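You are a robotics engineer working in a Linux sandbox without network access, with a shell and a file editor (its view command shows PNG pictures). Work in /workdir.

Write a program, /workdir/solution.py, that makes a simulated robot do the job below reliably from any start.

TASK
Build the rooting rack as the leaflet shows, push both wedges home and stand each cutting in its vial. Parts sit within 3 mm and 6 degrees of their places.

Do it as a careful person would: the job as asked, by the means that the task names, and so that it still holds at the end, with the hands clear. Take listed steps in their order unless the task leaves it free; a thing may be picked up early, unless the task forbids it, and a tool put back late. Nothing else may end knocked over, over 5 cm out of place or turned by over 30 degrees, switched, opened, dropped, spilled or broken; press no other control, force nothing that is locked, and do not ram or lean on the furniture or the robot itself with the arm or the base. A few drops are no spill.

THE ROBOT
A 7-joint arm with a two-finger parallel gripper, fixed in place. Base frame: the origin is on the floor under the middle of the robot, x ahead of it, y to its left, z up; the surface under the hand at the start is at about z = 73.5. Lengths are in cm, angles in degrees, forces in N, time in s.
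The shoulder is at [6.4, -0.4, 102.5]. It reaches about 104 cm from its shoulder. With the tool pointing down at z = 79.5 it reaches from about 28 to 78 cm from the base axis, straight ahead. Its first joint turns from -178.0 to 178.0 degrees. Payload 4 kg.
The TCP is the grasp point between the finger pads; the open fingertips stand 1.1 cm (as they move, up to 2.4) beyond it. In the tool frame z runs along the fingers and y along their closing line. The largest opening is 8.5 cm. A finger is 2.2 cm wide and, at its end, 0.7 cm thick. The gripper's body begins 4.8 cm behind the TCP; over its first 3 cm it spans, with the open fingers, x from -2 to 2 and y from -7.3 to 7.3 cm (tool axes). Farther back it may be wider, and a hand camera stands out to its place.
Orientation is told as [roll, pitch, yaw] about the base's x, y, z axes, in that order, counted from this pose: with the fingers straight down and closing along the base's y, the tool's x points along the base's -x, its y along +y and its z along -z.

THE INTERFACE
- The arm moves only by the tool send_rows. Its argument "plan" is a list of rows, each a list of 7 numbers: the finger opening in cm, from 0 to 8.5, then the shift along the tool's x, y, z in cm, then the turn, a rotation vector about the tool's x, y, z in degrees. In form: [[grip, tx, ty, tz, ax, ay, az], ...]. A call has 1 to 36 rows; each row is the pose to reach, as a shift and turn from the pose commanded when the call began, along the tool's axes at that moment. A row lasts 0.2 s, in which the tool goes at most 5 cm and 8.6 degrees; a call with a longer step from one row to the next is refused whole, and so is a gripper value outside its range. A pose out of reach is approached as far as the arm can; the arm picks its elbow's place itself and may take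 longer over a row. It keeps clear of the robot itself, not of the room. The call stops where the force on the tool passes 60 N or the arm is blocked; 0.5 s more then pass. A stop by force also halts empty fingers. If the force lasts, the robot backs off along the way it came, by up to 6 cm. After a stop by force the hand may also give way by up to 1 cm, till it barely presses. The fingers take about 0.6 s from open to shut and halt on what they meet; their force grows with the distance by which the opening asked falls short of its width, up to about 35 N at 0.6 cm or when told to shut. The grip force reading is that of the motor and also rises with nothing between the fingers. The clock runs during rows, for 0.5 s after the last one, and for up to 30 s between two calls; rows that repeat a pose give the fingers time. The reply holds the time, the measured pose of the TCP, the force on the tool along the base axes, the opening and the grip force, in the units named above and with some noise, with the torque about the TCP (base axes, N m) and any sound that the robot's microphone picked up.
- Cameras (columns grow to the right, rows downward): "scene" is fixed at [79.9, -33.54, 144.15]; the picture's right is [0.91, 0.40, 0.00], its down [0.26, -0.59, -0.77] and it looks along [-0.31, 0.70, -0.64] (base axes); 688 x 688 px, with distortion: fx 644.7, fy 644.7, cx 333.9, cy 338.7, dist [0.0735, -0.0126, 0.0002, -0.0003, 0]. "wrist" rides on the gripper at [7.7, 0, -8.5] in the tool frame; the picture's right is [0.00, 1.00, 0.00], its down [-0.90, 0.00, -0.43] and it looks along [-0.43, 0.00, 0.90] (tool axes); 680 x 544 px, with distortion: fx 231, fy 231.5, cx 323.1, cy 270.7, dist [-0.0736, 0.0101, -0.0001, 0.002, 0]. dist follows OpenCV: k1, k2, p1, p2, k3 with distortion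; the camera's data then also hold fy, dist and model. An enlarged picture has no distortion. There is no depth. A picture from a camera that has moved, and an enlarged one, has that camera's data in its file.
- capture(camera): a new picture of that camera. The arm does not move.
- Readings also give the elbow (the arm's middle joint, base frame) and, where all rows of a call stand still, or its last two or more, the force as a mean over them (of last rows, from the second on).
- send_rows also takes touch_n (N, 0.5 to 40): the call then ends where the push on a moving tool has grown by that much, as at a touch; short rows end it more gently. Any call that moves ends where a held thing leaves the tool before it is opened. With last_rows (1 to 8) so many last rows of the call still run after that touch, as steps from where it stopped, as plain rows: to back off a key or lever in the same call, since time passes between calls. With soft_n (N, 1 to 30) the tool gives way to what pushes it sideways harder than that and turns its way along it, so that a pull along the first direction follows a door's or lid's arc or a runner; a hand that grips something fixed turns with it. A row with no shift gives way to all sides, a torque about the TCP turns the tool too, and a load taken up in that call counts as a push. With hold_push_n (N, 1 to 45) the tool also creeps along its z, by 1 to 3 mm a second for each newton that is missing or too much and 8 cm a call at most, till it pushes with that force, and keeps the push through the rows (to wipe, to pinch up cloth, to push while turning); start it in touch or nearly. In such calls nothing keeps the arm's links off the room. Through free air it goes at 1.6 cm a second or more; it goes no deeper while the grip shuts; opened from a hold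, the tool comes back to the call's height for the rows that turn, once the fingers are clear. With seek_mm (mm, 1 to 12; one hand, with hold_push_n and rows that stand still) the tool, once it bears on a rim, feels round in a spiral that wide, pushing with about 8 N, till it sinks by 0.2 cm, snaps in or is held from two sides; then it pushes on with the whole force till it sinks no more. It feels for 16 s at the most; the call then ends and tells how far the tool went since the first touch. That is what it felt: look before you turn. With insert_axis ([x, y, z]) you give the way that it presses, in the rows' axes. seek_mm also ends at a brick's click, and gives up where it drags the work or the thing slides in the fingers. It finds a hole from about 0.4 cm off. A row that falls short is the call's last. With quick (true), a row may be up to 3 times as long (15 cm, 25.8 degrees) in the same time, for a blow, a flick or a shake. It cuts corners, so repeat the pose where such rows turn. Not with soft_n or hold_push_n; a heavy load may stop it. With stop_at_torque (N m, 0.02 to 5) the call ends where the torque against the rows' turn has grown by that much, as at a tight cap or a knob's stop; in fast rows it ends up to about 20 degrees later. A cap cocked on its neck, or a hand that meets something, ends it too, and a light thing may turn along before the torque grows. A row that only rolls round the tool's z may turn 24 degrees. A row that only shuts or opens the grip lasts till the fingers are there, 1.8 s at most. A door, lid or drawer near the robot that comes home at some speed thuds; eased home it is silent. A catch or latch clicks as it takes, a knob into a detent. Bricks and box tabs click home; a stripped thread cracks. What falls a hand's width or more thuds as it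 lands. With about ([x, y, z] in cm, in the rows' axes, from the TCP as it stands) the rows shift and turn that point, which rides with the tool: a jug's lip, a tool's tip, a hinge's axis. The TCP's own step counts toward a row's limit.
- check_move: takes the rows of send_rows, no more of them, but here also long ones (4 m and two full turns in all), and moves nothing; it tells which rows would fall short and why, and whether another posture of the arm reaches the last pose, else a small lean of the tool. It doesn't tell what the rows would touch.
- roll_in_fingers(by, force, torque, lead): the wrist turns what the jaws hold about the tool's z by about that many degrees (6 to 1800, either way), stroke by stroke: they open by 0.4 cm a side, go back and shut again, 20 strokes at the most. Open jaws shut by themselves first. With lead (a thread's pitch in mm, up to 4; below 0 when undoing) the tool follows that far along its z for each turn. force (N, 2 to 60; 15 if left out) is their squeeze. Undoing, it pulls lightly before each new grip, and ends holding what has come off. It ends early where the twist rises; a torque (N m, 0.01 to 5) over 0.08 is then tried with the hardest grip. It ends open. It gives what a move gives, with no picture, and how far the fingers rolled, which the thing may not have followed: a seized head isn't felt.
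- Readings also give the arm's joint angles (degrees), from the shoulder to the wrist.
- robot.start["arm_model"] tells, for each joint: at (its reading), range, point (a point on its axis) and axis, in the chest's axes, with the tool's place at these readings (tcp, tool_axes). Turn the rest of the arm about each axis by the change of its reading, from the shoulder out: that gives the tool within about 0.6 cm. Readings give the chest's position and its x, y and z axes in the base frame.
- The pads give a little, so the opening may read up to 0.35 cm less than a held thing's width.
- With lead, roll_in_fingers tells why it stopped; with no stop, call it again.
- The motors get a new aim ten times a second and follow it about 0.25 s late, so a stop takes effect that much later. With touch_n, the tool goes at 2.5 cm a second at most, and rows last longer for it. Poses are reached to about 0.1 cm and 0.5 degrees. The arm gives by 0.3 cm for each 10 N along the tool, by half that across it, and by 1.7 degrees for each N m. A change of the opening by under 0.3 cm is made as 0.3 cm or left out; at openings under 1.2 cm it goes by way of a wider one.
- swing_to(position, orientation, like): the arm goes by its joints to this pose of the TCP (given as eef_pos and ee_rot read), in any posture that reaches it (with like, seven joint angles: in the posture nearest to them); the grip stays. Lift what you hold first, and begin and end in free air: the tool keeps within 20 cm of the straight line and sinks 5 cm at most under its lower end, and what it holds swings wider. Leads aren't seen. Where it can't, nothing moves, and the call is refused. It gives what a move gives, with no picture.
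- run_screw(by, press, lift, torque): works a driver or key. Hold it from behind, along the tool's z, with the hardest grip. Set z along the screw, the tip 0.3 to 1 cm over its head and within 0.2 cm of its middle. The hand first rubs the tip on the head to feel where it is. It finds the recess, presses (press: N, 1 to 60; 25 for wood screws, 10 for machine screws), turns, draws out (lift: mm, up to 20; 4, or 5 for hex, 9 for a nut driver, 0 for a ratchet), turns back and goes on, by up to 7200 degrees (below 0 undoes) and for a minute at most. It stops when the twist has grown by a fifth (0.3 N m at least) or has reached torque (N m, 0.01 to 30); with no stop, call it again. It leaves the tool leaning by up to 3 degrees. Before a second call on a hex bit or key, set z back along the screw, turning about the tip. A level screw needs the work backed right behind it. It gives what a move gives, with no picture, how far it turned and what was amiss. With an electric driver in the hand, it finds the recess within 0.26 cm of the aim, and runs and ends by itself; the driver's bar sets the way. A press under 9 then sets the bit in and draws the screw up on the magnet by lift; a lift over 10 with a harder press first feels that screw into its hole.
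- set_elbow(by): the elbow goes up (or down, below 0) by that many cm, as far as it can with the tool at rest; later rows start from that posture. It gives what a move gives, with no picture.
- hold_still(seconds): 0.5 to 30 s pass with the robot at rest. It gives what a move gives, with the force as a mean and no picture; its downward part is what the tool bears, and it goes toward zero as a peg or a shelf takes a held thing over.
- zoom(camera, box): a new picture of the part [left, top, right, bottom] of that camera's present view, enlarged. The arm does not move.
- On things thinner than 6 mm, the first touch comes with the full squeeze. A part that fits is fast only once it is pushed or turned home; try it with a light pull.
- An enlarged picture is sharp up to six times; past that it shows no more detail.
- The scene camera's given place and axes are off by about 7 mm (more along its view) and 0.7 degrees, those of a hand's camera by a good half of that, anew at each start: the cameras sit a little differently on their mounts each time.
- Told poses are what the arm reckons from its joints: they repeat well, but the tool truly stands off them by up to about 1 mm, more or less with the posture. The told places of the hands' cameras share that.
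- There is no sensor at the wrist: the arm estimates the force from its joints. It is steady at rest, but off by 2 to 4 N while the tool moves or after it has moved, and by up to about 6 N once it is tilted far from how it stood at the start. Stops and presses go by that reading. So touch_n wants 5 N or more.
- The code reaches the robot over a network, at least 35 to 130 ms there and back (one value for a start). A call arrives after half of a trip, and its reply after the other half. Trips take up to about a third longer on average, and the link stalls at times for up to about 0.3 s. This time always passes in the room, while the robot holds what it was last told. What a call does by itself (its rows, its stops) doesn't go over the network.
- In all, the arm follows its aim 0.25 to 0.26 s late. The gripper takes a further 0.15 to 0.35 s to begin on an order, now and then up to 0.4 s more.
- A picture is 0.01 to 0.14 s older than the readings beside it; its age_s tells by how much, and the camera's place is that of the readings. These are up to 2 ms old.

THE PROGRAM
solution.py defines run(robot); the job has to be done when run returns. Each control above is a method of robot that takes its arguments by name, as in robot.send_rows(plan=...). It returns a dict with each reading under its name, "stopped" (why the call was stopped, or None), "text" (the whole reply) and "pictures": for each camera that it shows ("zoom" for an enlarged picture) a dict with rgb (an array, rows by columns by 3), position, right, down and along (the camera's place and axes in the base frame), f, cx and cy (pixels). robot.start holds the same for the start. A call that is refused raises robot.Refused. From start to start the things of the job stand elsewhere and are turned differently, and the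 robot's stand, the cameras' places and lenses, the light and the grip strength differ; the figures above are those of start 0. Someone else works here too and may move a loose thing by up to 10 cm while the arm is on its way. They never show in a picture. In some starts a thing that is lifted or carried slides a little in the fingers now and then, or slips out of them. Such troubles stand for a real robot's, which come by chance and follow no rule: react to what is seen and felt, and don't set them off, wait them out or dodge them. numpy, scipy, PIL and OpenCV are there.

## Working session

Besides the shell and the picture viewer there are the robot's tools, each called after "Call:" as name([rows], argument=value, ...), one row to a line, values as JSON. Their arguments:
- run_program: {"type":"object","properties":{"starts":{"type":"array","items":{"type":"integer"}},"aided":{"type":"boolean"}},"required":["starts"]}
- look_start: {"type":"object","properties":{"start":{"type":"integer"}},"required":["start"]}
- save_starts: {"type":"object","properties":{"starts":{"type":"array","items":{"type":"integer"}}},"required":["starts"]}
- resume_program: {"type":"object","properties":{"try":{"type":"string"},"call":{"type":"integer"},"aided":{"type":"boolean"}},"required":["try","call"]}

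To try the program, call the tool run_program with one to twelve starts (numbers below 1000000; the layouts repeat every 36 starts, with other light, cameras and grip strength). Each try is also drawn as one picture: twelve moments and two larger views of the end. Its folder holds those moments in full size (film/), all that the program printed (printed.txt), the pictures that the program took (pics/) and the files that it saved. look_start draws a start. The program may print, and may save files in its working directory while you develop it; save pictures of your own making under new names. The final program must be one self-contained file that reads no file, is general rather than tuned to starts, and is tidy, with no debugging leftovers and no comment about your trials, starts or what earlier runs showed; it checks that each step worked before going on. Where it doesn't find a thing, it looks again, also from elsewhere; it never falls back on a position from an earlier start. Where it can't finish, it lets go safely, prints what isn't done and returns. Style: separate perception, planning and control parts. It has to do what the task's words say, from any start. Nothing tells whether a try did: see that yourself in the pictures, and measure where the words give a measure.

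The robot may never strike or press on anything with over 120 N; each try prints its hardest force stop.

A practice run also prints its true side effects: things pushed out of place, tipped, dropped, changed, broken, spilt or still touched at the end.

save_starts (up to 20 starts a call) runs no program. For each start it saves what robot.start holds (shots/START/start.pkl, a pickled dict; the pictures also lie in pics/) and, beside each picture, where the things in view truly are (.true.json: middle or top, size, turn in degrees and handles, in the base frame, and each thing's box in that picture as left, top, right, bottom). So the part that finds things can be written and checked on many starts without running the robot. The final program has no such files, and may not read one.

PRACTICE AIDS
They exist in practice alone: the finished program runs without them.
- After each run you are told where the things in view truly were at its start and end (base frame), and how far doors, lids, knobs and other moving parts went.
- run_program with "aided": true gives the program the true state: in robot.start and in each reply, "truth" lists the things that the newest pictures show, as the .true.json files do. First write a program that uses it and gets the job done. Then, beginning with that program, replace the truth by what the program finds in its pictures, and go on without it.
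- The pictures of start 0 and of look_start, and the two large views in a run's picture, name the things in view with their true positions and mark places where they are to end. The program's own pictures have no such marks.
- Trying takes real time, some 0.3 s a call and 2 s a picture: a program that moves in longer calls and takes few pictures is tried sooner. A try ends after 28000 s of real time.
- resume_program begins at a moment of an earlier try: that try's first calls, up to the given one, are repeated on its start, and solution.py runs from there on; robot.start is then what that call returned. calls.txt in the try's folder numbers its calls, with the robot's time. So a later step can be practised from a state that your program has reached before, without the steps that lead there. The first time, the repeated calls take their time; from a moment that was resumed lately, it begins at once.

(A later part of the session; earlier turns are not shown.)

Call:
run_program(starts=[19,1,6])

```text
start 19: the program ran to its end; ended at 786 s after 657 calls; force stops 0; side effects: none; picture: runs/024_start19/film.png
truly, at the start (base frame, cm): side cheek middle [60.6, -37.9, 79.6], turned -135.0 degrees; locking wedge middle [61.2, -33.8, 75.4], turned -68.0 degrees; side cheek middle [28.7, -69.8, 79.6], turned -135.0 degrees; locking wedge middle [32.9, -48.2, 75.4], turned 32.0 degrees; top rail middle [31.2, -40.4, 76.1], turned -135.0 degrees; rooting vial middle [47.3, -18.3, 79.9], turned 71.0 degrees; tradescantia cutting middle [21.0, -79.4, 75.8], turned 166.0 degrees; rooting vial middle [49.1, -28.6, 79.9], turned -73.0 degrees; pothos cutting middle [43.2, -41.6, 75.8], turned 139.0 degrees; rooting vial middle [66.0, -16.3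, 79.9], turned 20.0 degrees; coleus cutting middle [11.3, -67.8, 75.8], turned -43.0 degrees; rooting vial middle [55.9, -52.2, 79.9], turned 132.0 degrees; philodendron cutting middle [5.7, -63.7, 75.8], turned 155.0 degrees; slate sign middle [69.0, -30.9, 76.8], turned -135.0 degrees; work board middle [38.5, -47.7, 76.6], turned -135.0 degrees; rooting rack base middle [43.6, -52.8, 75.4], turned -135.0 degrees
truly, at the end (base frame, cm): side cheek middle [53.4, -43.0, 80.2], turned -135.0 degrees; locking wedge middle [53.6, -42.8, 84.4], turned -135.0 degrees; side cheek middle [33.8, -62.6, 80.2], turned -135.0 degrees; locking wedge middle [33.7, -62.7, 84.4], turned 45.0 degrees; top rail middle [43.6, -52.8, 82.9], turned -135.0 degrees; rooting vial middle [41.3, -55.1, 80.7], turned 82.0 degrees; tradescantia cutting middle [50.3, -46.0, 87.8], turned 24.0 degrees; rooting vial middle [45.9, -50.6, 80.7], turned -58.0 degrees; pothos cutting middle [45.9, -50.6, 87.7], turned 59.0 degrees; rooting vial middle [36.9, -59.6, 80.7], turned 2.0 degrees; coleus cutting middle [41.3, -55.1, 87.7], turned 48.0 degrees; rooting vial middle [50.4, -46.0, 80.7], turned 117.0 degrees; philodendron cutting middle [36.9, -59.7, 87.8], turned 45.0 degrees; slate sign middle [41.1, -50.4, 77.2], turned -135.0 degrees; rooting rack base middle [43.6, -52.8, 75.4], turned -135.0 degrees; work board middle [38.5, -47.7, 76.6], turned -135.0 degrees
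vial 1: the vial is not where it was
Not done: nothing
calls 654 real 881 t 785.6

start 1: the program ran to its end; ended at 585 s after 598 calls; force stops 0; side effects: none; picture: runs/024_start1/film.png
truly, at the start (base frame, cm): side cheek middle [54.6, 6.0, 79.6], turned -90.0 degrees; locking wedge middle [51.6, 18.6, 75.4], turned -178.0 degrees; side cheek middle [54.7, -39.0, 79.6], turned -90.0 degrees; locking wedge middle [56.2, -42.7, 75.4], turned -164.0 degrees; top rail middle [35.7, -16.5, 76.1], turned -90.0 degrees; rooting vial middle [31.1, 11.1, 79.9], turned -141.0 degrees; tradescantia cutting middle [34.7, -45.6, 75.7], turned 115.0 degrees; rooting vial middle [45.4, 23.7, 79.9], turned 136.0 degrees; pothos cutting middle [39.1, -58.0, 75.7], turned 22.0 degrees; rooting vial middle [69.1, 13.8, 74.9], turned 89.0 degrees; coleus cutting middle [46.9, -55.7, 75.8], turned -86.0 degrees; rooting vial middle [42.4, -17.2, 79.9], turned -109.0 degrees; philodendron cutting middle [50.2, -48.3, 75.8], turned -1.0 degrees; slate sign middle [55.6, 17.0, 76.8], turned -90.0 degrees; work board middle [45.9, -16.5, 76.6], turned -90.0 degrees
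truly, at the end (base frame, cm): side cheek middle [53.3, -4.0, 80.2], turned -90.0 degrees; locking wedge middle [53.3, -2.7, 84.4], turned -90.0 degrees; side cheek middle [53.2, -31.6, 80.2], turned -90.0 degrees; locking wedge middle [53.5, -26.6, 84.2], turned 70.0 degrees; top rail middle [53.3, -17.8, 82.9], turned -90.0 degrees; rooting vial middle [31.1, 11.1, 79.9], turned -141.0 degrees; tradescantia cutting middle [34.7, -45.6, 75.7], turned 115.0 degrees; rooting vial middle [45.4, 23.7, 79.9], turned 136.0 degrees; pothos cutting middle [39.1, -58.0, 75.7], turned 22.0 degrees; rooting vial middle [69.1, 13.8, 74.9], turned 89.0 degrees; coleus cutting middle [46.9, -55.7, 75.8], turned -86.0 degrees; rooting vial middle [42.4, -17.2, 79.9], turned -109.0 degrees; philodendron cutting middle [50.2, -48.3, 75.8], turned -1.0 degrees; slate sign middle [49.8, -17.7, 77.2], turned -90.0 degrees; rooting rack base middle [53.3, -17.8, 75.4], turned -90.0 degrees; work board middle [45.9, -16.5, 76.6], turned -90.0 degrees
right wedge: the wedge would not go in
right wedge: the wedge did not go home
right wedge: the wedge did not go home
right wedge: the wedge did not go home
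right wedge: the wedge did not go home
right wedge: the wedge did not go home
right wedge: the wedge did not go home
right wedge: the wedge did not go home
right wedge: the wedge did not go home
right wedge: the wedge did not go home
right wedge: the wedge did not go home
right wedge: the wedge did not go home
right wedge: the wedge did not go home
right wedge: the wedge did not go home
Giving up: the right wedge could not be fitted.
Not done: right wedge, vial 1, vial 2, vial 3, vial 4, purple cutting, green cutting, red cutting, yellow cutting
calls 598 real 719 t 584.6

start 6: the program ran to its end; ended at 7213 s after 12532 calls; force stops 0; side effects: none; picture: runs/024_start6/film.png
truly, at the start (base frame, cm): side cheek middle [27.3, 50.0, 79.6], turned -45.0 degrees; locking wedge middle [24.6, 66.0, 74.1], turned -44.0 degrees; side cheek middle [59.1, 18.1, 79.6], turned -45.0 degrees; locking wedge middle [49.4, 11.2, 75.4], turned -102.0 degrees; top rail middle [29.8, 20.6, 76.1], turned -45.0 degrees; rooting vial middle [38.1, 25.5, 79.9], turned 130.0 degrees; tradescantia cutting middle [62.0, 2.4, 75.8], turned 135.0 degrees; rooting vial middle [27.3, 33.0, 79.9], turned -179.0 degrees; pothos cutting middle [59.5, -9.7, 75.7], turned 42.0 degrees; rooting vial middle [48.2, 38.1, 79.9], turned 32.0 degrees; coleus cutting middle [44.0, 2.7, 75.8], turned -100.0 degrees; rooting vial middle [41.1, 45.3, 79.9], turned 158.0 degrees; philodendron cutting middle [57.9, 8.4, 75.8], turned -63.0 degrees; slate sign middle [20.3, 58.4, 76.8], turned -45.0 degrees
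truly, at the end (base frame, cm): side cheek middle [32.4, 42.7, 80.2], turned -45.0 degrees; side cheek middle [52.0, 23.2, 80.2], turned -45.0 degrees; locking wedge middle [49.4, 11.2, 75.4], turned -102.0 degrees; top rail middle [42.2, 33.0, 82.9], turned -45.0 degrees; rooting vial middle [38.1, 25.5, 79.9], turned 130.0 degrees; tradescantia cutting middle [62.0, 2.4, 75.8], turned 135.0 degrees; rooting vial middle [27.3, 33.0, 79.9], turned -179.0 degrees; pothos cutting middle [59.5, -9.7, 75.7], turned 42.0 degrees; rooting vial middle [48.2, 38.1, 79.9], turned 32.0 degrees; coleus cutting middle [44.0, 2.7, 75.8], turned -100.0 degrees; rooting vial middle [41.1, 45.3, 79.9], turned 158.0 degrees; philodendron cutting middle [57.9, 8.4, 75.8], turned -63.0 degrees; slate sign middle [39.7, 30.6, 77.2], turned -45.0 degrees
left wedge: the wedge is not where it was
left wedge: the arm was stopped in row 1: the arm was blocked (arm near the robot's body); the commanded pose is now the measured one
left wedge: the arm was stopped in row 1: the arm was blocked (arm near the robot's body); the commanded pose is now the measured one
left wedge: the arm was stopped in row 1: the arm was blocked (arm near the robot's body); the commanded pose is now the measured one
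left wedge: the arm was stopped in row 1: the arm was blocked (arm near the robot's body); the commanded pose is now the measured one
left wedge: the arm was stopped in row 1: the arm was blocked (arm near the robot's body); the commanded pose is now the measured one
left wedge: the arm was stopped in row 2: the arm was blocked (arm near the robot's body); the commanded pose is now the measured one
left wedge: the arm was stopped in row 2: the arm was blocked (arm near the robot's body); the commanded pose is now the measured one
left wedge: the arm was stopped in row 1: the arm was blocked (arm near the robot's body); the commanded pose is now the measured one
left wedge: the arm was stopped in row 2: the arm was blocked (arm near the robot's body); the commanded pose is now the measured one
left wedge: the arm was stopped in row 2: the arm was blocked (arm near the robot's body); the commanded pose is now the measured one
left wedge: the arm was stopped in row 2: the arm was blocked (arm near the robot's body); the commanded pose is now the measured one
left wedge: the arm was stopped in row 2: the arm was blocked (arm near the robot's body); the commanded pose is now the measured one
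left wedge: the arm was stopped in row 2: the arm was blocked (arm near the robot's body); the commanded pose is now the measured one
Giving up: the left wedge could not be fitted.
Not done: left wedge, right wedge, vial 1, vial 2, vial 3, vial 4, purple cutting, green cutting, red cutting, yellow cutting
calls 4367 real 4457 t 7212.7
```

```bash
cd /workdir; grep -nE 'STEP|PRINT|PLAN|SEATED|heard' runs/024_start1/log.txt | cut -c1-170 | sed -n 16,42p; echo; grep -nE 'STEP|PRINT|PLAN|SEATED|heard' runs/024_start6/log.txt | cut -c1-190 | sed -n 18,40p; grep -c REFUSED runs/024_start6/log.txt;  grep REFUSED runs/024_start6/log.txt | head -2
```

```text
244:#171 STEP top rail real 241
245:#171 STEP left wedge real 241
246:#171 PLAN left wedge ('wedge', array([-35.08,  -1.59,   0.  ]), '>', array([-15.8 ,   0.  ,   8.96]), True, np.float64(1.2), 10, 10, np.float64(3.2))
295:#206 SEATED left wedge [1.73 0.37]
297:#207 STEP left wedge real 275
312:#218 SEATED left wedge [0.01 0.05]
313:#218 STEP right wedge real 290
314:#218 PLAN right wedge ('wedge', array([26.23,  3.08,  0.  ]), '>', array([ 14.26, -18.45,   0.  ]), False, np.float64(4.4), 0, 0, np.float64(3.9))
341:#240 STEP right wedge real 346
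342:#240 PLAN right wedge ('wedge', array([ 14.26, -18.45,   0.  ]), '>', array([15.8 ,  0.  ,  8.96]), True, np.float64(1.2), 0, 0, np.float64(0.7))
508:#350 PRINT right wedge: the wedge would not go in
510:#351 STEP right wedge real 500
642:#439 SEATED right wedge [1.26 1.98]
644:#440 STEP right wedge real 600
659:#451 SEATED right wedge [0.35 0.75]
660:#451 PRINT right wedge: the wedge did not go home
662:#452 STEP right wedge real 611
677:#463 SEATED right wedge [0.34 0.99]
678:#463 PRINT right wedge: the wedge did not go home
680:#464 STEP right wedge real 623
695:#475 SEATED right wedge [0.35 0.66]
696:#475 PRINT right wedge: the wedge did not go home
698:#476 STEP right wedge real 632
713:#487 SEATED right wedge [0.34 0.69]
714:#487 PRINT right wedge: the wedge did not go home
716:#488 STEP right wedge real 640
731:#499 SEATED right wedge [0.34 1.03]

245:#172 PLAN left wedge ('wedge', array([-35.71,   9.94,  -0.3 ]), '>', array([-39.19, -19.87,   0.6 ]), False, np.float64(4.4), 10, 10, np.float64(3.8))
268:#194 STEP left wedge real 269
269:#194 PLAN left wedge ('wedge', array([-39.19, -19.87,   0.6 ]), '>', array([-40.  , -19.36,   2.2 ]), False, np.float64(2.0), 40, 50, np.float64(6.8))
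295:#218 STEP left wedge real 323
296:#218 PLAN left wedge ('wedge', array([-40.  , -19.36,   2.2 ]), '>', array([-15.8 ,   0.  ,   8.96]), True, np.float64(1.2), 80, 10, np.float64(11.3))
314:#227 PRINT left wedge: the wedge is not where it was
316:#228 STEP left wedge real 333
347:#247 PLAN left wedge ('wedge', array([-39.96, -19.33,   2.28]), '>', array([-15.8 ,   0.  ,   8.96]), True, np.float64(1.2), 70, 20, np.float64(8.2))
1627:#675 PRINT left wedge: the arm was stopped in row 1: the arm was blocked (arm near the robot's body); the commanded pose is now the measured one
1629:#676 STEP left wedge real 732
1630:#676 PLAN left wedge ('wedge', array([-39.96, -19.33,   2.28]), '>', array([-15.8 ,   0.  ,   8.96]), True, np.float64(1.2), 70, 20, np.float64(8.2))
3031:#1144 PRINT left wedge: the arm was stopped in row 1: the arm was blocked (arm near the robot's body); the commanded pose is now the measured one
3033:#1145 STEP left wedge real 1149
3034:#1145 PLAN left wedge ('wedge', array([-39.96, -19.33,   2.28]), '>', array([-15.8 ,   0.  ,   8.96]), True, np.float64(1.2), 70, 20, np.float64(8.2))
3706:#1370 PRINT left wedge: the arm was stopped in row 1: the arm was blocked (arm near the robot's body); the commanded pose is now the measured one
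3708:#1371 STEP left wedge real 1361
3709:#1371 PLAN left wedge ('wedge', array([-39.96, -19.33,   2.28]), '>', array([-15.8 ,   0.  ,   8.96]), True, np.float64(1.2), 70, 20, np.float64(8.2))
4429:#1612 PRINT left wedge: the arm was stopped in row 1: the arm was blocked (arm near the robot's body); the commanded pose is now the measured one
4431:#1613 STEP left wedge real 1594
4432:#1613 PLAN left wedge ('wedge', array([-39.96, -19.33,   2.28]), '>', array([-15.8 ,   0.  ,   8.96]), True, np.float64(1.2), 70, 20, np.float64(8.2))
5080:#1830 PRINT left wedge: the arm was stopped in row 1: the arm was blocked (arm near the robot's body); the commanded pose is now the measured one
5082:#1831 STEP left wedge real 1802
5083:#1831 PLAN left wedge ('wedge', array([-39.96, -19.33,   2.28]), '>', array([-15.8 ,   0.  ,   8.96]), True, np.float64(1.2), 70, 20, np.float64(8.2))
8165
#207 REFUSED swing_to it found no way there; nothing moved
#220 REFUSED swing_to it found no way there; nothing moved
```

```bash
cd /workdir; sed -n 278,314p runs/024_start6/log.txt | cut -c1-150; sed -n 348,375p runs/024_start6/log.txt | grep -v REFUSED | cut -c1-150
```

```text
#202  fit confirm WEDGE [201, 202] [ 0.02  0.04  0.   -0.    0.   -0.05] s0.75 at [-39.3  -19.93   0.6 ]
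#202  share confirm wedge 0.48
#203   send_ n2 {'touch_n': 8.0} t285 [-39.85 -18.96   2.74] F [-0.6  1.6 -1. ] g 3.19 0.1 
#204   send_ n1  t286 [-39.85 -18.96   2.76] F [-0.8  1.6 -0.5] g 1.99 23.3 
#205   send_ n4  t287 [-39.91 -18.97   4.31] F [-0.1  0.9 -2.1] g 1.99 22.2 
#206   send_ n4  t289 [-39.93 -19.03  15.28] F [-2.5  0.2  0.3] g 1.99 22.8 
#207   send_ n8  t291 [-29.6    2.9   26.56] F [-0.4  1.2  1.2] g 1.99 22.7 
#207 REFUSED swing_to it found no way there; nothing moved
#208   swing n0  t295 [-23.49   7.95  19.95] F [1.9 1.2 2.1] g 1.99 22.3 
#209   swing n0  t299 [-37.83 -20.35  15.25] F [ 0.8  1.8 -0.9] g 1.99 23.4 
#213  fit in_hand WEDGE [210, 211, 213] [-0.02 -0.03  0.01  0.   -0.18 -0.02] s0.53 at [-40.   -19.4   14.71]
#213  fit in_hand WEDGE [210, 211, 213] [-0.01 -0.03  0.    0.   -0.34 -0.04] s0.53 at [-40.   -19.4   14.71]
#214   send_ n6 {'touch_n': 8.0} t304 [-37.83 -20.39   3.72] F [1.1 2.3 2.3] g 1.99 23.0 
#215   send_ n5 {'touch_n': 6} t306 [-37.79 -20.3    2.75] F [1.8 2.3 0.1] g 1.99 22.2 
#216   send_ n1  t307 [-37.8  -20.31   2.74] F [ 1.8  2.2 -0.1] g 3.19 0.0 
#217   send_ n4  t308 [-35.54 -20.38   4.64] F [-0.1  1.5  0.2] g 3.19 0.0 
#218   send_ n4  t310 [-35.53 -20.31  14.83] F [ 0.4  2.9 -0.7] g 3.19 0.0 
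#218 STEP left wedge real 323
#218 PLAN left wedge ('wedge', array([-40.  , -19.36,   2.2 ]), '>', array([-15.8 ,   0.  ,   8.96]), True, np.float64(1.2), 80, 10, np.float64(11.3))
#219   send_ n1  t312 [-35.52 -20.3   14.85] F [ 0.4  3.2 -0.5] g 2.4 0.1 
#220   send_ n5  t314 [-36.59 -11.46  23.32] F [0.5 1.2 1.8] g 2.4 0.1 
#220 REFUSED swing_to it found no way there; nothing moved
#221   swing n0  t316 [-37.1  -12.95  19.79] F [1.8 0.2 1.8] g 2.4 0.1 
#221 REFUSED swing_to it found no way there; nothing moved
#222   send_ n6  t319 [-36.98 -14.35  21.46] F [1.1 1.6 1. ] g 2.4 0.1 
#222 REFUSED swing_to it found no way there; nothing moved
#222 REFUSED swing_to it found no way there; nothing moved
#223   send_ n10  t321 [-36.48 -17.24  16.44] F [0.9 0.9 5.5] g 2.4 0.1 
#223 REFUSED swing_to it found no way there; nothing moved
#223 REFUSED swing_to it found no way there; nothing moved
#224   send_ n7  t324 [-37.49 -19.29  16.77] F [4.  0.8 4.9] g 2.4 0.0 
#224 REFUSED swing_to it found no way there; nothing moved
#225   send_ n10  t327 [-39.76 -22.08  20.38] F [4.2 2.  6.6] g 2.4 0.1 
#227  fit confirm WEDGE [226, 227] [ 0.  0. -0. -0.  0. -0.] snan at [-40.   -19.36   2.2 ]
#227  fit confirm WEDGE [226, 227] [ 0.  0. -0. -0.  0. -0.] snan at [-40.   -19.36   2.2 ]
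#227  share confirm wedge nan
#227 PRINT left wedge: the wedge is not where it was
#248   send_ n1  t373 [-24.21  -6.95  22.96] F [-1.6  1.4 -1. ] g 2.4 0.0 
#249   swing n0  t376 [-22.29 -15.36  16.76] F [ 0.1 -1.1  2. ] g 2.4 0.1 
#250   swing n0  t377 [-21.19 -16.95  15.84] F [-0.8  0.9  1.8] g 2.4 0.2 
#251   send_ n8  t379 [-21.4  -17.22  16.07] F [-0.4  0.3  2.5] g 2.4 0.0 
#252   send_ n8  t382 [-23.63 -16.76  16.97] F [ 0.1 -0.2  3.5] g 2.4 0.0 
#253   send_ n6  t383 [-27.69 -16.83  18.29] F [1.7 0.6 3.6] g 2.4 0.1 
#254   send_ n7  t386 [-33.72 -18.53  19.32] F [2.9 1.5 5. ] g 2.4 0.0 
#255   send_ n10  t388 [-39.81 -22.19  21.  ] F [2.2 0.9 5.6] g 2.4 0.2 
#256   send_ n5  t390 [-39.76 -22.39  19.15] F [1.6 3.5 5.3] g 2.4 0.1 
#257   send_ n5  t392 [-39.66 -22.5   18.09] F [1.3 2.3 6.4] g 2.4 0.1 
#258   send_ n5  t393 [-39.7  -22.55  17.56] F [0.4 0.8 4.5] g 2.4 0.1 
```

```bash
cd /workdir; sed -n 342,400p runs/024_start1/log.txt | grep -v review | cut -c1-150
```

```text
#240 PLAN right wedge ('wedge', array([ 14.26, -18.45,   0.  ]), '>', array([15.8 ,  0.  ,  8.96]), True, np.float64(1.2), 0, 0, np.float64(0.7))
#241   send_ n1  t328 [ 14.24 -18.46  14.43] F [-1.2 -0.8  0.1] g 2.39 0.0 
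#242   swing n0  t333 [ 13.38 -16.96  14.86] F [-0.  -0.8  0. ] g 2.39 0.0 
#244  fit confirm WEDGE [243, 244] [0.04 0.06 0.   0.   0.   0.36] s0.72 at [ 14.34 -18.45   0.  ]
#244  fit confirm WEDGE [243, 244] [0.04 0.06 0.   0.   0.   0.36] s0.72 at [ 14.34 -18.45   0.  ]
#244  share confirm wedge 0.99
#245   send_ n5 {'touch_n': 8.0} t338 [ 13.41 -16.93   5.34] F [-0.5 -1.6  0.7] g 2.39 0.1 
#247  fit confirm WEDGE [246, 247] [-0.06 -0.04  0.    0.    0.    0.11] s0.64 at [ 14.28 -18.42   0.  ]
#247  fit confirm WEDGE [246, 247] [-0.06 -0.04  0.    0.    0.    0.16] s0.66 at [ 14.28 -18.42  -0.  ]
#247  share confirm wedge 0.99
#248   send_ n2 {'touch_n': 8.0} t340 [ 13.39 -16.93   2.81] F [-1.2 -1.3 -0.6] g 2.39 0.0 
#249   send_ n1  t341 [ 13.38 -16.94   2.83] F [-1.3 -1.3 -0.4] g 1.21 20.7 
#250   send_ n3  t342 [ 13.39 -16.92   4.33] F [-0.9 -1.2 -0.9] g 1.21 21.4 
#251   send_ n4  t344 [ 13.38 -16.95  15.42] F [-0.  -1.7 -0.7] g 1.21 21.0 
#252   swing n0  t351 [18.28 -0.02 15.28] F [ 0.1 -1.1 -1.6] g 1.21 21.1 
#256  fit in_hand WEDGE [253, 254, 256] [-0.03  0.03 -0.04 -0.01 -0.19 -0.02] s0.49 at [16.49 -0.06 12.49]
#256  fit in_hand WEDGE [253, 254, 256] [ 0.05  0.03 -0.08 -0.02  0.87 -0.04] s0.53 at [16.62 -0.06 12.5 ]
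#257   send_ n2 {'touch_n': 8.0} t354 [19.2   0.01 11.97] F [-1.2 -2.  -0.7] g 1.21 21.3 
#261  fit follow_rack rack [258, 259, 261] [-0.09 -0.04  0.    0.    0.    0.04] s0.54 at [0.09 0.03 0.  ]
#261  fit follow_rack rack [258, 259, 261] [-0.09 -0.04  0.    0.    0.    0.05] s0.54 at [0.09 0.03 0.  ]
#261  fit at_rack rack [258] [ 0.03  0.06  0.   -0.    0.    0.  ] s0.85 at [-0.04 -0.03  0.04]
#261  fit at_rack rack [259] [ 0.06  0.05 -0.   -0.    0.   -0.  ] s0.60 at [-0.04 -0.06  0.04]
#261  fit at_rack rack [261] [ 0.03 -0.05  0.   -0.   -0.   -0.  ] s0.68 at [ 0.04 -0.    0.05]
#261  fit in_hand WEDGE [258, 259, 261] [-0.   -0.01  0.01  0.    0.04  0.01] s0.47 at [17.43 -0.    9.16]
#261  fit in_hand WEDGE [258, 259, 261] [-0.02 -0.03 -0.04  0.02  1.91  0.03] s0.50 at [17.5   0.01  9.15]
#262   send_ n2  t356 [18.69  0.02 11.84] F [ 0.2 -0.   2.8] g 1.21 21.4 
#263   send_ n10 {'touch_n': 6} t358 [17.63 -0.09 11.88] F [ 1.1 -0.5  2.8] g 1.21 21.2 
#267  fit follow_rack rack [264, 265, 267] [ 0.48 -0.08  0.    0.    0.    0.01] s0.44 at [-0.48  0.08  0.  ]
#267  fit follow_rack rack [264, 265, 267] [ 0.48 -0.08  0.    0.    0.    0.01] s0.44 at [-0.48  0.08  0.  ]
#267  fit at_rack rack [264] [-0.01  0.16  0.    0.    0.    0.  ] s0.54 at [-0.12  0.01  0.1 ]
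#267  fit at_rack rack [265] [-0.05  0.2   0.    0.    0.   -0.  ] s0.33 at [-0.15  0.05  0.13]
#267  fit at_rack rack [267] [ 0.  0.  0. -0. -0. -0.] s0.49 at [-0. -0. -0.]
#267  fit in_hand WEDGE [264, 265, 267] [-0.01 -0.01 -0.01  0.   -0.03  0.01] s0.33 at [15.84 -0.08  9.09]
#267  fit in_hand WEDGE [264, 265, 267] [ 0.12 -0.02 -0.01  0.02  0.03  0.02] s0.46 at [15.98 -0.08  9.08]
#268   send_ n6  t361 [18.81  0.13 11.79] F [-3.9 -2.6  3.6] g 1.21 21.1 
#272  fit follow_rack rack [269, 270, 272] [-0.19 -0.1   0.    0.    0.   -0.46] s0.29 at [0.19 0.2  0.  ]
#272  fit follow_rack rack [269, 270, 272] [-1.2  -0.07  0.    0.    0.   -0.57] s0.41 at [1.2 0.2 0. ]
#272  fit at_rack rack [269] [-0.01  0.15  0.   -0.   -0.    0.  ] s0.50 at [-0.1   0.01  0.11]
#272  fit at_rack rack [270] [-0.04  0.1   0.    0.   -0.   -0.  ] s0.34 at [-0.06  0.04  0.07]
#272  fit at_rack rack [272] [ 0.07 -0.04  0.    0.   -0.   -0.  ] s0.45 at [ 0.06 -0.03  0.04]
#272  fit in_hand WEDGE [269, 270, 272] [-0.01 -0.01  0.    0.   -0.02  0.  ] s0.44 at [17.12  0.13  9.01]
#272  fit in_hand WEDGE [269, 270, 272] [-0.02 -0.01  0.03  0.01 -0.85  0.01] s0.47 at [17.06  0.13  9.  ]
#273   send_ n1  t362 [19.21  0.11 11.71] F [-4.  -1.8  2.8] g 1.21 21.1 
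#274   send_ n9 {'touch_n': 6} t364 [18.44  0.1  11.76] F [ 0.2 -1.9  2.1] g 1.21 20.8 
#278  fit follow_rack rack [275, 276, 278] [0.48 0.02 0.   0.   0.   0.74] s0.59 at [-0.47 -0.2   0.  ]
#278  fit follow_rack rack [275, 276, 278] [0.47 0.01 0.   0.   0.   0.82] s0.60 at [-0.47 -0.21  0.  ]
#278  fit at_rack rack [275] [ 0.07  0.11 -0.    0.   -0.   -0.  ] s0.78 at [-0.08 -0.07  0.07]
#278  fit at_rack rack [276] [ 0.09  0.11  0.   -0.    0.   -0.  ] s0.52 at [-0.08 -0.09  0.07]
#278  fit at_rack rack [278] [-0. -0.  0. -0. -0. -0.] s0.68 at [-0.  0.  0.]
#278  fit in_hand WEDGE [275, 276, 278] [ 0.03 -0.02 -0.01  0.01 -0.    0.01] s0.49 at [16.82  0.17  8.96]
#278  fit in_hand WEDGE [275, 276, 278] [ 0.08 -0.02 -0.02  0.02 -0.3   0.03] s0.58 at [16.85  0.17  8.98]
#279   send_ n5  t367 [19.71  0.19 11.73] F [-0.4 -2.4 -0.5] g 1.21 21.0 
#283  fit follow_rack rack [280, 281, 283] [-0.02  0.    0.    0.    0.    0.01] s0.58 at [ 0.02 -0.    0.  ]
#283  fit follow_rack rack [280, 281, 283] [-0.02  0.    0.    0.    0.    0.  ] s0.59 at [ 0.02 -0.    0.  ]
#283  fit at_rack rack [280] [ 0.07  0.09  0.    0.    0.   -0.  ] s0.72 at [-0.06 -0.07  0.07]
```

```bash
cd /workdir; sed -n 618,660p runs/024_start1/log.txt | grep -vE 'review|at_rack' | cut -c1-150; for r in 19 1; do awk '/PLAN (left|right) wedge.*True/{f=1} /SEATED/{f=0} f' runs/024_start$r/log.txt | grep -E "send_ n(2|1.|[3-9]) .*g 1.2|send_ n1  .*g 1.2|in_hand|follow_rack" | head -$((r==19?34:16)) | cut -c1-120; echo; done
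```

```text
#427  fit follow_rack rack [424, 425, 427] [-0.45  0.02  0.    0.    0.    0.25] s0.57 at [ 0.45 -0.09  0.  ]
#427  fit in_hand WEDGE [424, 425, 427] [ 0.01  0.    0.01 -0.    0.03  0.  ] s0.06 at [17.04 -0.05  9.05]
#427  fit in_hand WEDGE [424, 425, 427] [ 0.21 -0.    0.28  0.   -0.17 -0.  ] s0.16 at [17.17 -0.05  8.75]
#428   send_ n2  t451 [16.04  0.05 14.21] F [ 0.1 -0.  -0.7] g 1.21 21.4 
#429   send_ n10 {'touch_n': 6} t454 [14.87 -0.02 14.14] F [-0.2 -1.3 -1. ] g 1.21 21.2 
#433  fit follow_rack rack [430, 431, 433] [ 0.03  0.01  0.    0.    0.   -0.02] s0.61 at [-0.03 -0.01  0.  ]
#433  fit follow_rack rack [430, 431, 433] [ 0.02  0.01  0.    0.    0.   -0.02] s0.61 at [-0.02 -0.    0.  ]
#433  fit in_hand WEDGE [430, 431, 433] [-0.01 -0.01 -0.01  0.01 -0.02 -0.01] s0.13 at [15.2  -0.02  8.71]
#433  fit in_hand WEDGE [430, 431, 433] [-0.29 -0.01 -0.21  0.01  0.86 -0.  ] s0.27 at [15.04 -0.03  8.97]
#434   send_ n1  t455 [14.89 -0.03 14.14] F [-0.2 -1.3 -1. ] g 2.39 0.0 
#435   send_ n3  t456 [15.44 -0.01 17.07] F [-0.4 -0.5 -0.5] g 2.39 0.1 
#439  fit follow_rack rack [436, 437, 439] [ 0.04  0.02  0.    0.    0.   -0.06] s0.65 at [-0.04 -0.    0.  ]
#439  fit follow_rack rack [436, 437, 439] [ 0.03  0.02  0.    0.    0.   -0.06] s0.65 at [-0.03 -0.    0.  ]
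#439  fit check_seated WEDGE [436, 437, 439] [ 0.   -0.01  0.    0.01  0.02  0.01] s0.13 at [15.3  -0.01  8.96]
#439  fit check_seated WEDGE [436, 437, 439] [-0.47  1.   -0.24 -1.47 -1.28 -0.36] s0.27 at [15.78 -1.01  8.72]
#439 SEATED right wedge [1.26 1.98]
#440   send_ n1  t458 [15.44 -0.01 17.05] F [-0.6 -0.4 -0.2] g 2.39 0.0 
#440 STEP right wedge real 600
#441   send_ n1  t459 [15.44 -0.01 17.06] F [-0.6 -0.4 -0.1] g 5.39 0.1 
#442   swing n0  t464 [15.97  0.16 14.49] F [-1.1 -0.7 -0.8] g 5.39 0.0 
#443   send_ n2 {'touch_n': 8.0} t466 [16.2  -0.47 12.34] F [-0.5 -0.8  0.5] g 5.39 0.0 
#444   send_ n4  t467 [15.98  0.03 12.29] F [-0.5 -0.5 -0.8] g 5.39 0.1 
#445   send_ n1  t468 [15.98  0.04 12.3 ] F [-0.9 -0.7 -0.9] g 2.01 0.4 
#446   send_ n1  t469 [16.01  0.07 12.32] F [-1.1 -1.7 -0.7] g 4.25 0.2 
#447   send_ n1  t470 [15.98  0.05 14.71] F [-0.7  0.  -0.7] g 4.19 0.0 
#451  fit follow_rack rack [448, 449, 451] [-0.01  0.02  0.    0.    0.   -0.05] s0.61 at [ 0.01 -0.    0.  ]
#451  fit follow_rack rack [448, 449, 451] [-0.01  0.02  0.    0.    0.   -0.05] s0.61 at [ 0.01 -0.    0.  ]
#451  fit check_seated WEDGE [448, 449, 451] [-0.   -0.    0.    0.   -0.01  0.  ] s0.15 at [15.29  0.09  9.  ]
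#451  fit check_seated WEDGE [448, 449, 451] [-0.07  0.31  0.13 -0.67 -0.   -0.34] s0.26 at [15.36 -0.23  9.13]
#451 SEATED right wedge [0.35 0.75]
#451 PRINT right wedge: the wedge did not go home
#186   send_ n1  t215 [-26.6   -2.66   2.83] F [ 0.7 -0.1  2.3] g 1.2 19.0 
#187   send_ n3  t216 [-26.61  -2.67   4.37] F [-1.   0.7  0.9] g 1.2 19.1 
#188   send_ n4  t217 [-26.59  -2.69  15.35] F [-0.1  2.3 -0.1] g 1.2 19.9 
#193  fit in_hand WEDGE [190, 191, 193] [ 0.   -0.01 -0.05  0.    0.17 -0.  ] s0.49 at [-16.58  -0.05  12.59]
#193  fit in_hand WEDGE [190, 191, 193] [ 0.08 -0.   -0.09 -0.01  0.8   0.01] s0.58 at [-16.47  -0.05  12.65]
#194   send_ n2 {'touch_n': 8.0} t223 [-19.25  -0.01  11.88] F [1.  2.7 0.4] g 1.2 19.7 
#198  fit follow_rack rack [195, 196, 198] [-0.06 -0.04  0.    0.    0.    0.37] s0.47 at [-0.06  0.05  0.  ]
#198  fit follow_rack rack [195, 196, 198] [-0.07 -0.04  0.    0.    0.    0.37] s0.48 at [-0.07  0.05  0.  ]
#198  fit in_hand WEDGE [195, 196, 198] [ 0.01 -0.03  0.04  0.01 -0.12 -0.02] s0.52 at [-17.42   0.04   9.09]
#198  fit in_hand WEDGE [195, 196, 198] [ 0.02 -0.03  0.06  0.02 -0.72 -0.05] s0.58 at [-17.44   0.05   9.05]
#199   send_ n2  t225 [-18.79  -0.03  11.81] F [-0.5  2.9  1.4] g 1.2 18.7 
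#200   send_ n10 {'touch_n': 6} t227 [-17.58  -0.    11.9 ] F [-1.4  2.4  3.3] g 1.2 19.5 
#204  fit follow_rack rack [201, 202, 204] [ 0.54 -0.02  0.    0.    0.    0.49] s0.37 at [0.54 0.1  0.  ]
#204  fit follow_rack rack [201, 202, 204] [ 0.54 -0.02  0.    0.    0.    0.51] s0.37 at [0.54 0.1  0.  ]
#204  fit in_hand WEDGE [201, 202, 204] [-0.02  0.05 -0.02 -0.02  0.02  0.02] s0.54 at [-15.76  -0.01   9.11]
#204  fit in_hand WEDGE [201, 202, 204] [ 0.    0.06 -0.06 -0.05 -0.06  0.05] s0.57 at [-15.74  -0.02   9.14]
#205   send_ n6  t229 [-19.32  -0.05  11.83] F [1.2 1.3 1.2] g 1.2 19.2 
#209  fit follow_rack rack [206, 207, 209] [-0.61 -0.02  0.    0.    0.   -0.15] s0.48 at [-0.61 -0.06 -0.  ]
#209  fit follow_rack rack [206, 207, 209] [-0.61 -0.02  0.    0.    0.   -0.16] s0.47 at [-0.61 -0.06  0.  ]
#209  fit in_hand WEDGE [206, 207, 209] [-0.01 -0.   -0.02 -0.    0.05 -0.  ] s0.55 at [-17.5   -0.04   9.06]
#209  fit in_hand WEDGE [206, 207, 209] [-0.14  0.   -0.04 -0.01 -0.05  0.01] s0.56 at [-17.64  -0.05   9.08]
#210   send_ n2  t231 [-18.76  -0.02  11.87] F [-2.1  2.2  3.4] g 1.2 19.5 
#211   send_ n10 {'touch_n': 6} t233 [-17.7   -0.04  11.88] F [-1.8  0.8  3.7] g 1.2 19.0 
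#215  fit follow_rack rack [212, 213, 215] [ 0.55 -0.02  0.    0.    0.    0.3 ] s0.35 at [0.55 0.06 0.  ]
#215  fit follow_rack rack [212, 213, 215] [ 0.55  0.09  0.    0.    0.   -0.32] s0.35 at [0.55 0.01 0.  ]
#215  fit in_hand WEDGE [212, 213, 215] [-0.01  0.03 -0.01 -0.01 -0.    0.01] s0.46 at [-15.89  -0.07   9.12]
#215  fit in_hand WEDGE [212, 213, 215] [-0.05  0.04 -0.02 -0.03  1.11  0.03] s0.49 at [-15.87  -0.07   9.16]
#221  fit follow_rack rack [218, 219, 221] [ 0.    0.02  0.    0.    0.   -0.17] s0.50 at [ 0.   -0.02  0.  ]
#221  fit follow_rack rack [218, 219, 221] [ 0.    0.02  0.    0.    0.   -0.18] s0.50 at [ 0.   -0.02 -0.  ]
#243   send_ n1  t270 [  5.55 -11.19   3.61] F [0.4 2.1 0.8] g 1.2 19.7 
#244   send_ n3  t272 [  5.6  -11.14   5.08] F [-0.6 -0.4 -1.4] g 1.2 19.9 
#245   send_ n4  t273 [  5.62 -11.18  16.17] F [-1.   3.1 -1. ] g 1.2 19.5 
#250  fit in_hand WEDGE [247, 248, 250] [ 0.02  0.01  0.01 -0.    0.1  -0.01] s0.55 at [16.55  0.13 12.46]
#250  fit in_hand WEDGE [247, 248, 250] [ 0.09  0.01 -0.12 -0.01  0.92 -0.02] s0.67 at [16.64  0.13 12.58]

#181   send_ n1  t234 [-35.13  -1.11   3.01] F [-0.4 -1.4  0.4] g 1.21 23.0 
#182   send_ n3  t235 [-35.11  -1.05   4.53] F [-0.7 -1.2 -1.4] g 1.21 23.2 
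#183   send_ n4  t236 [-35.09  -1.05  15.52] F [-0.4 -1.1 -0.8] g 1.21 23.5 
#185   send_ n1  t243 [-16.98  -0.    15.5 ] F [-0.2 -2.2  0. ] g 1.21 23.4 
#189  fit in_hand WEDGE [186, 187, 189] [-0.01 -0.    0.03 -0.    0.04  0.  ] s0.48 at [-16.55  -0.01  12.48]
#189  fit in_hand WEDGE [186, 187, 189] [-0.07 -0.    0.08  0.    0.4  -0.01] s0.59 at [-16.5   -0.    12.44]
#190   send_ n2 {'touch_n': 8.0} t245 [-17.86   0.03  12.18] F [ 0.4 -2.3 -0.6] g 1.21 23.5 
#194  fit follow_rack rack [191, 192, 194] [ 0.04  0.04  0.    0.    0.   -0.08] s0.67 at [0.04 0.02 0.  ]
#194  fit follow_rack rack [191, 192, 194] [ 0.04  0.04  0.    0.    0.   -0.09] s0.67 at [0.04 0.02 0.  ]
#194  fit in_hand WEDGE [191, 192, 194] [ 0.02 -0.02  0.01  0.    0.02 -0.01] s0.55 at [-17.38   0.02   9.1 ]
#194  fit in_hand WEDGE [191, 192, 194] [ 0.03 -0.02  0.01  0.01 -0.1  -0.02] s0.55 at [-17.38   0.02   9.11]
#195   send_ n2  t247 [-17.4    0.04  11.98] F [ 0.1 -0.9  0.4] g 1.21 22.7 
#196   send_ n10 {'touch_n': 6} t249 [-16.17   0.03  12.01] F [-0.6 -2.3 -1.7] g 1.21 23.5 
#200  fit follow_rack rack [197, 198, 200] [ 0.03  0.04  0.    0.    0.   -0.03] s0.73 at [0.03 0.03 0.  ]
#200  fit follow_rack rack [197, 198, 200] [ 0.03  0.04  0.    0.    0.   -0.03] s0.73 at [0.03 0.03 0.  ]
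#200  fit in_hand WEDGE [197, 198, 200] [ 0.02 -0.    0.01  0.    0.05 -0.  ] s0.55 at [-15.7    0.     8.93]
```

```bash
cd /workdir; ls; ls src dev; wc -l src/*; ls runs | tail -20
```

```text
dev
exp
log.txt
pics
runs
shots
solution.py
src
start0
view
dev:
brief.sh
build.sh
cal10.pkl
common.py
ed.py
log.py
m1.py
m2.py
m3.py
meas.py
mont.py
py
show.py
show2.py
showlog.py
st.py
t1.py
t_board.py
t_cal.py
t_cork.py
t_dbg.py
t_find.py
t_mv.py
t_plan.py
t_plan2.py
t_rack.py
t_sc.py
t_top.py
t_tour.py
tab.py

src:
00_geometry.py
10_kit.py
12_kinds.py
20_fitting.py
22_board.py
24_finding.py
26_leaflet.py
30_kinematics.py
32_paths.py
34_transfers.py
40_control.py
50_scout.py
60_job.py
  221 src/00_geometry.py
  104 src/10_kit.py
  198 src/12_kinds.py
  170 src/20_fitting.py
   70 src/22_board.py
  139 src/24_finding.py
   44 src/26_leaflet.py
   82 src/30_kinematics.py
   93 src/32_paths.py
  276 src/34_transfers.py
  139 src/40_control.py
  180 src/50_scout.py
  259 src/60_job.py
 1975 total
009_start8
010_start1
011_start19
012_start19
013_start19
014_start19
015_start19
016_start19
017_start19
018_start19
019_start19
020_start19
021_start19
022_start19
023_start1
023_start19
023_start6
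024_start1
024_start19
024_start6
```

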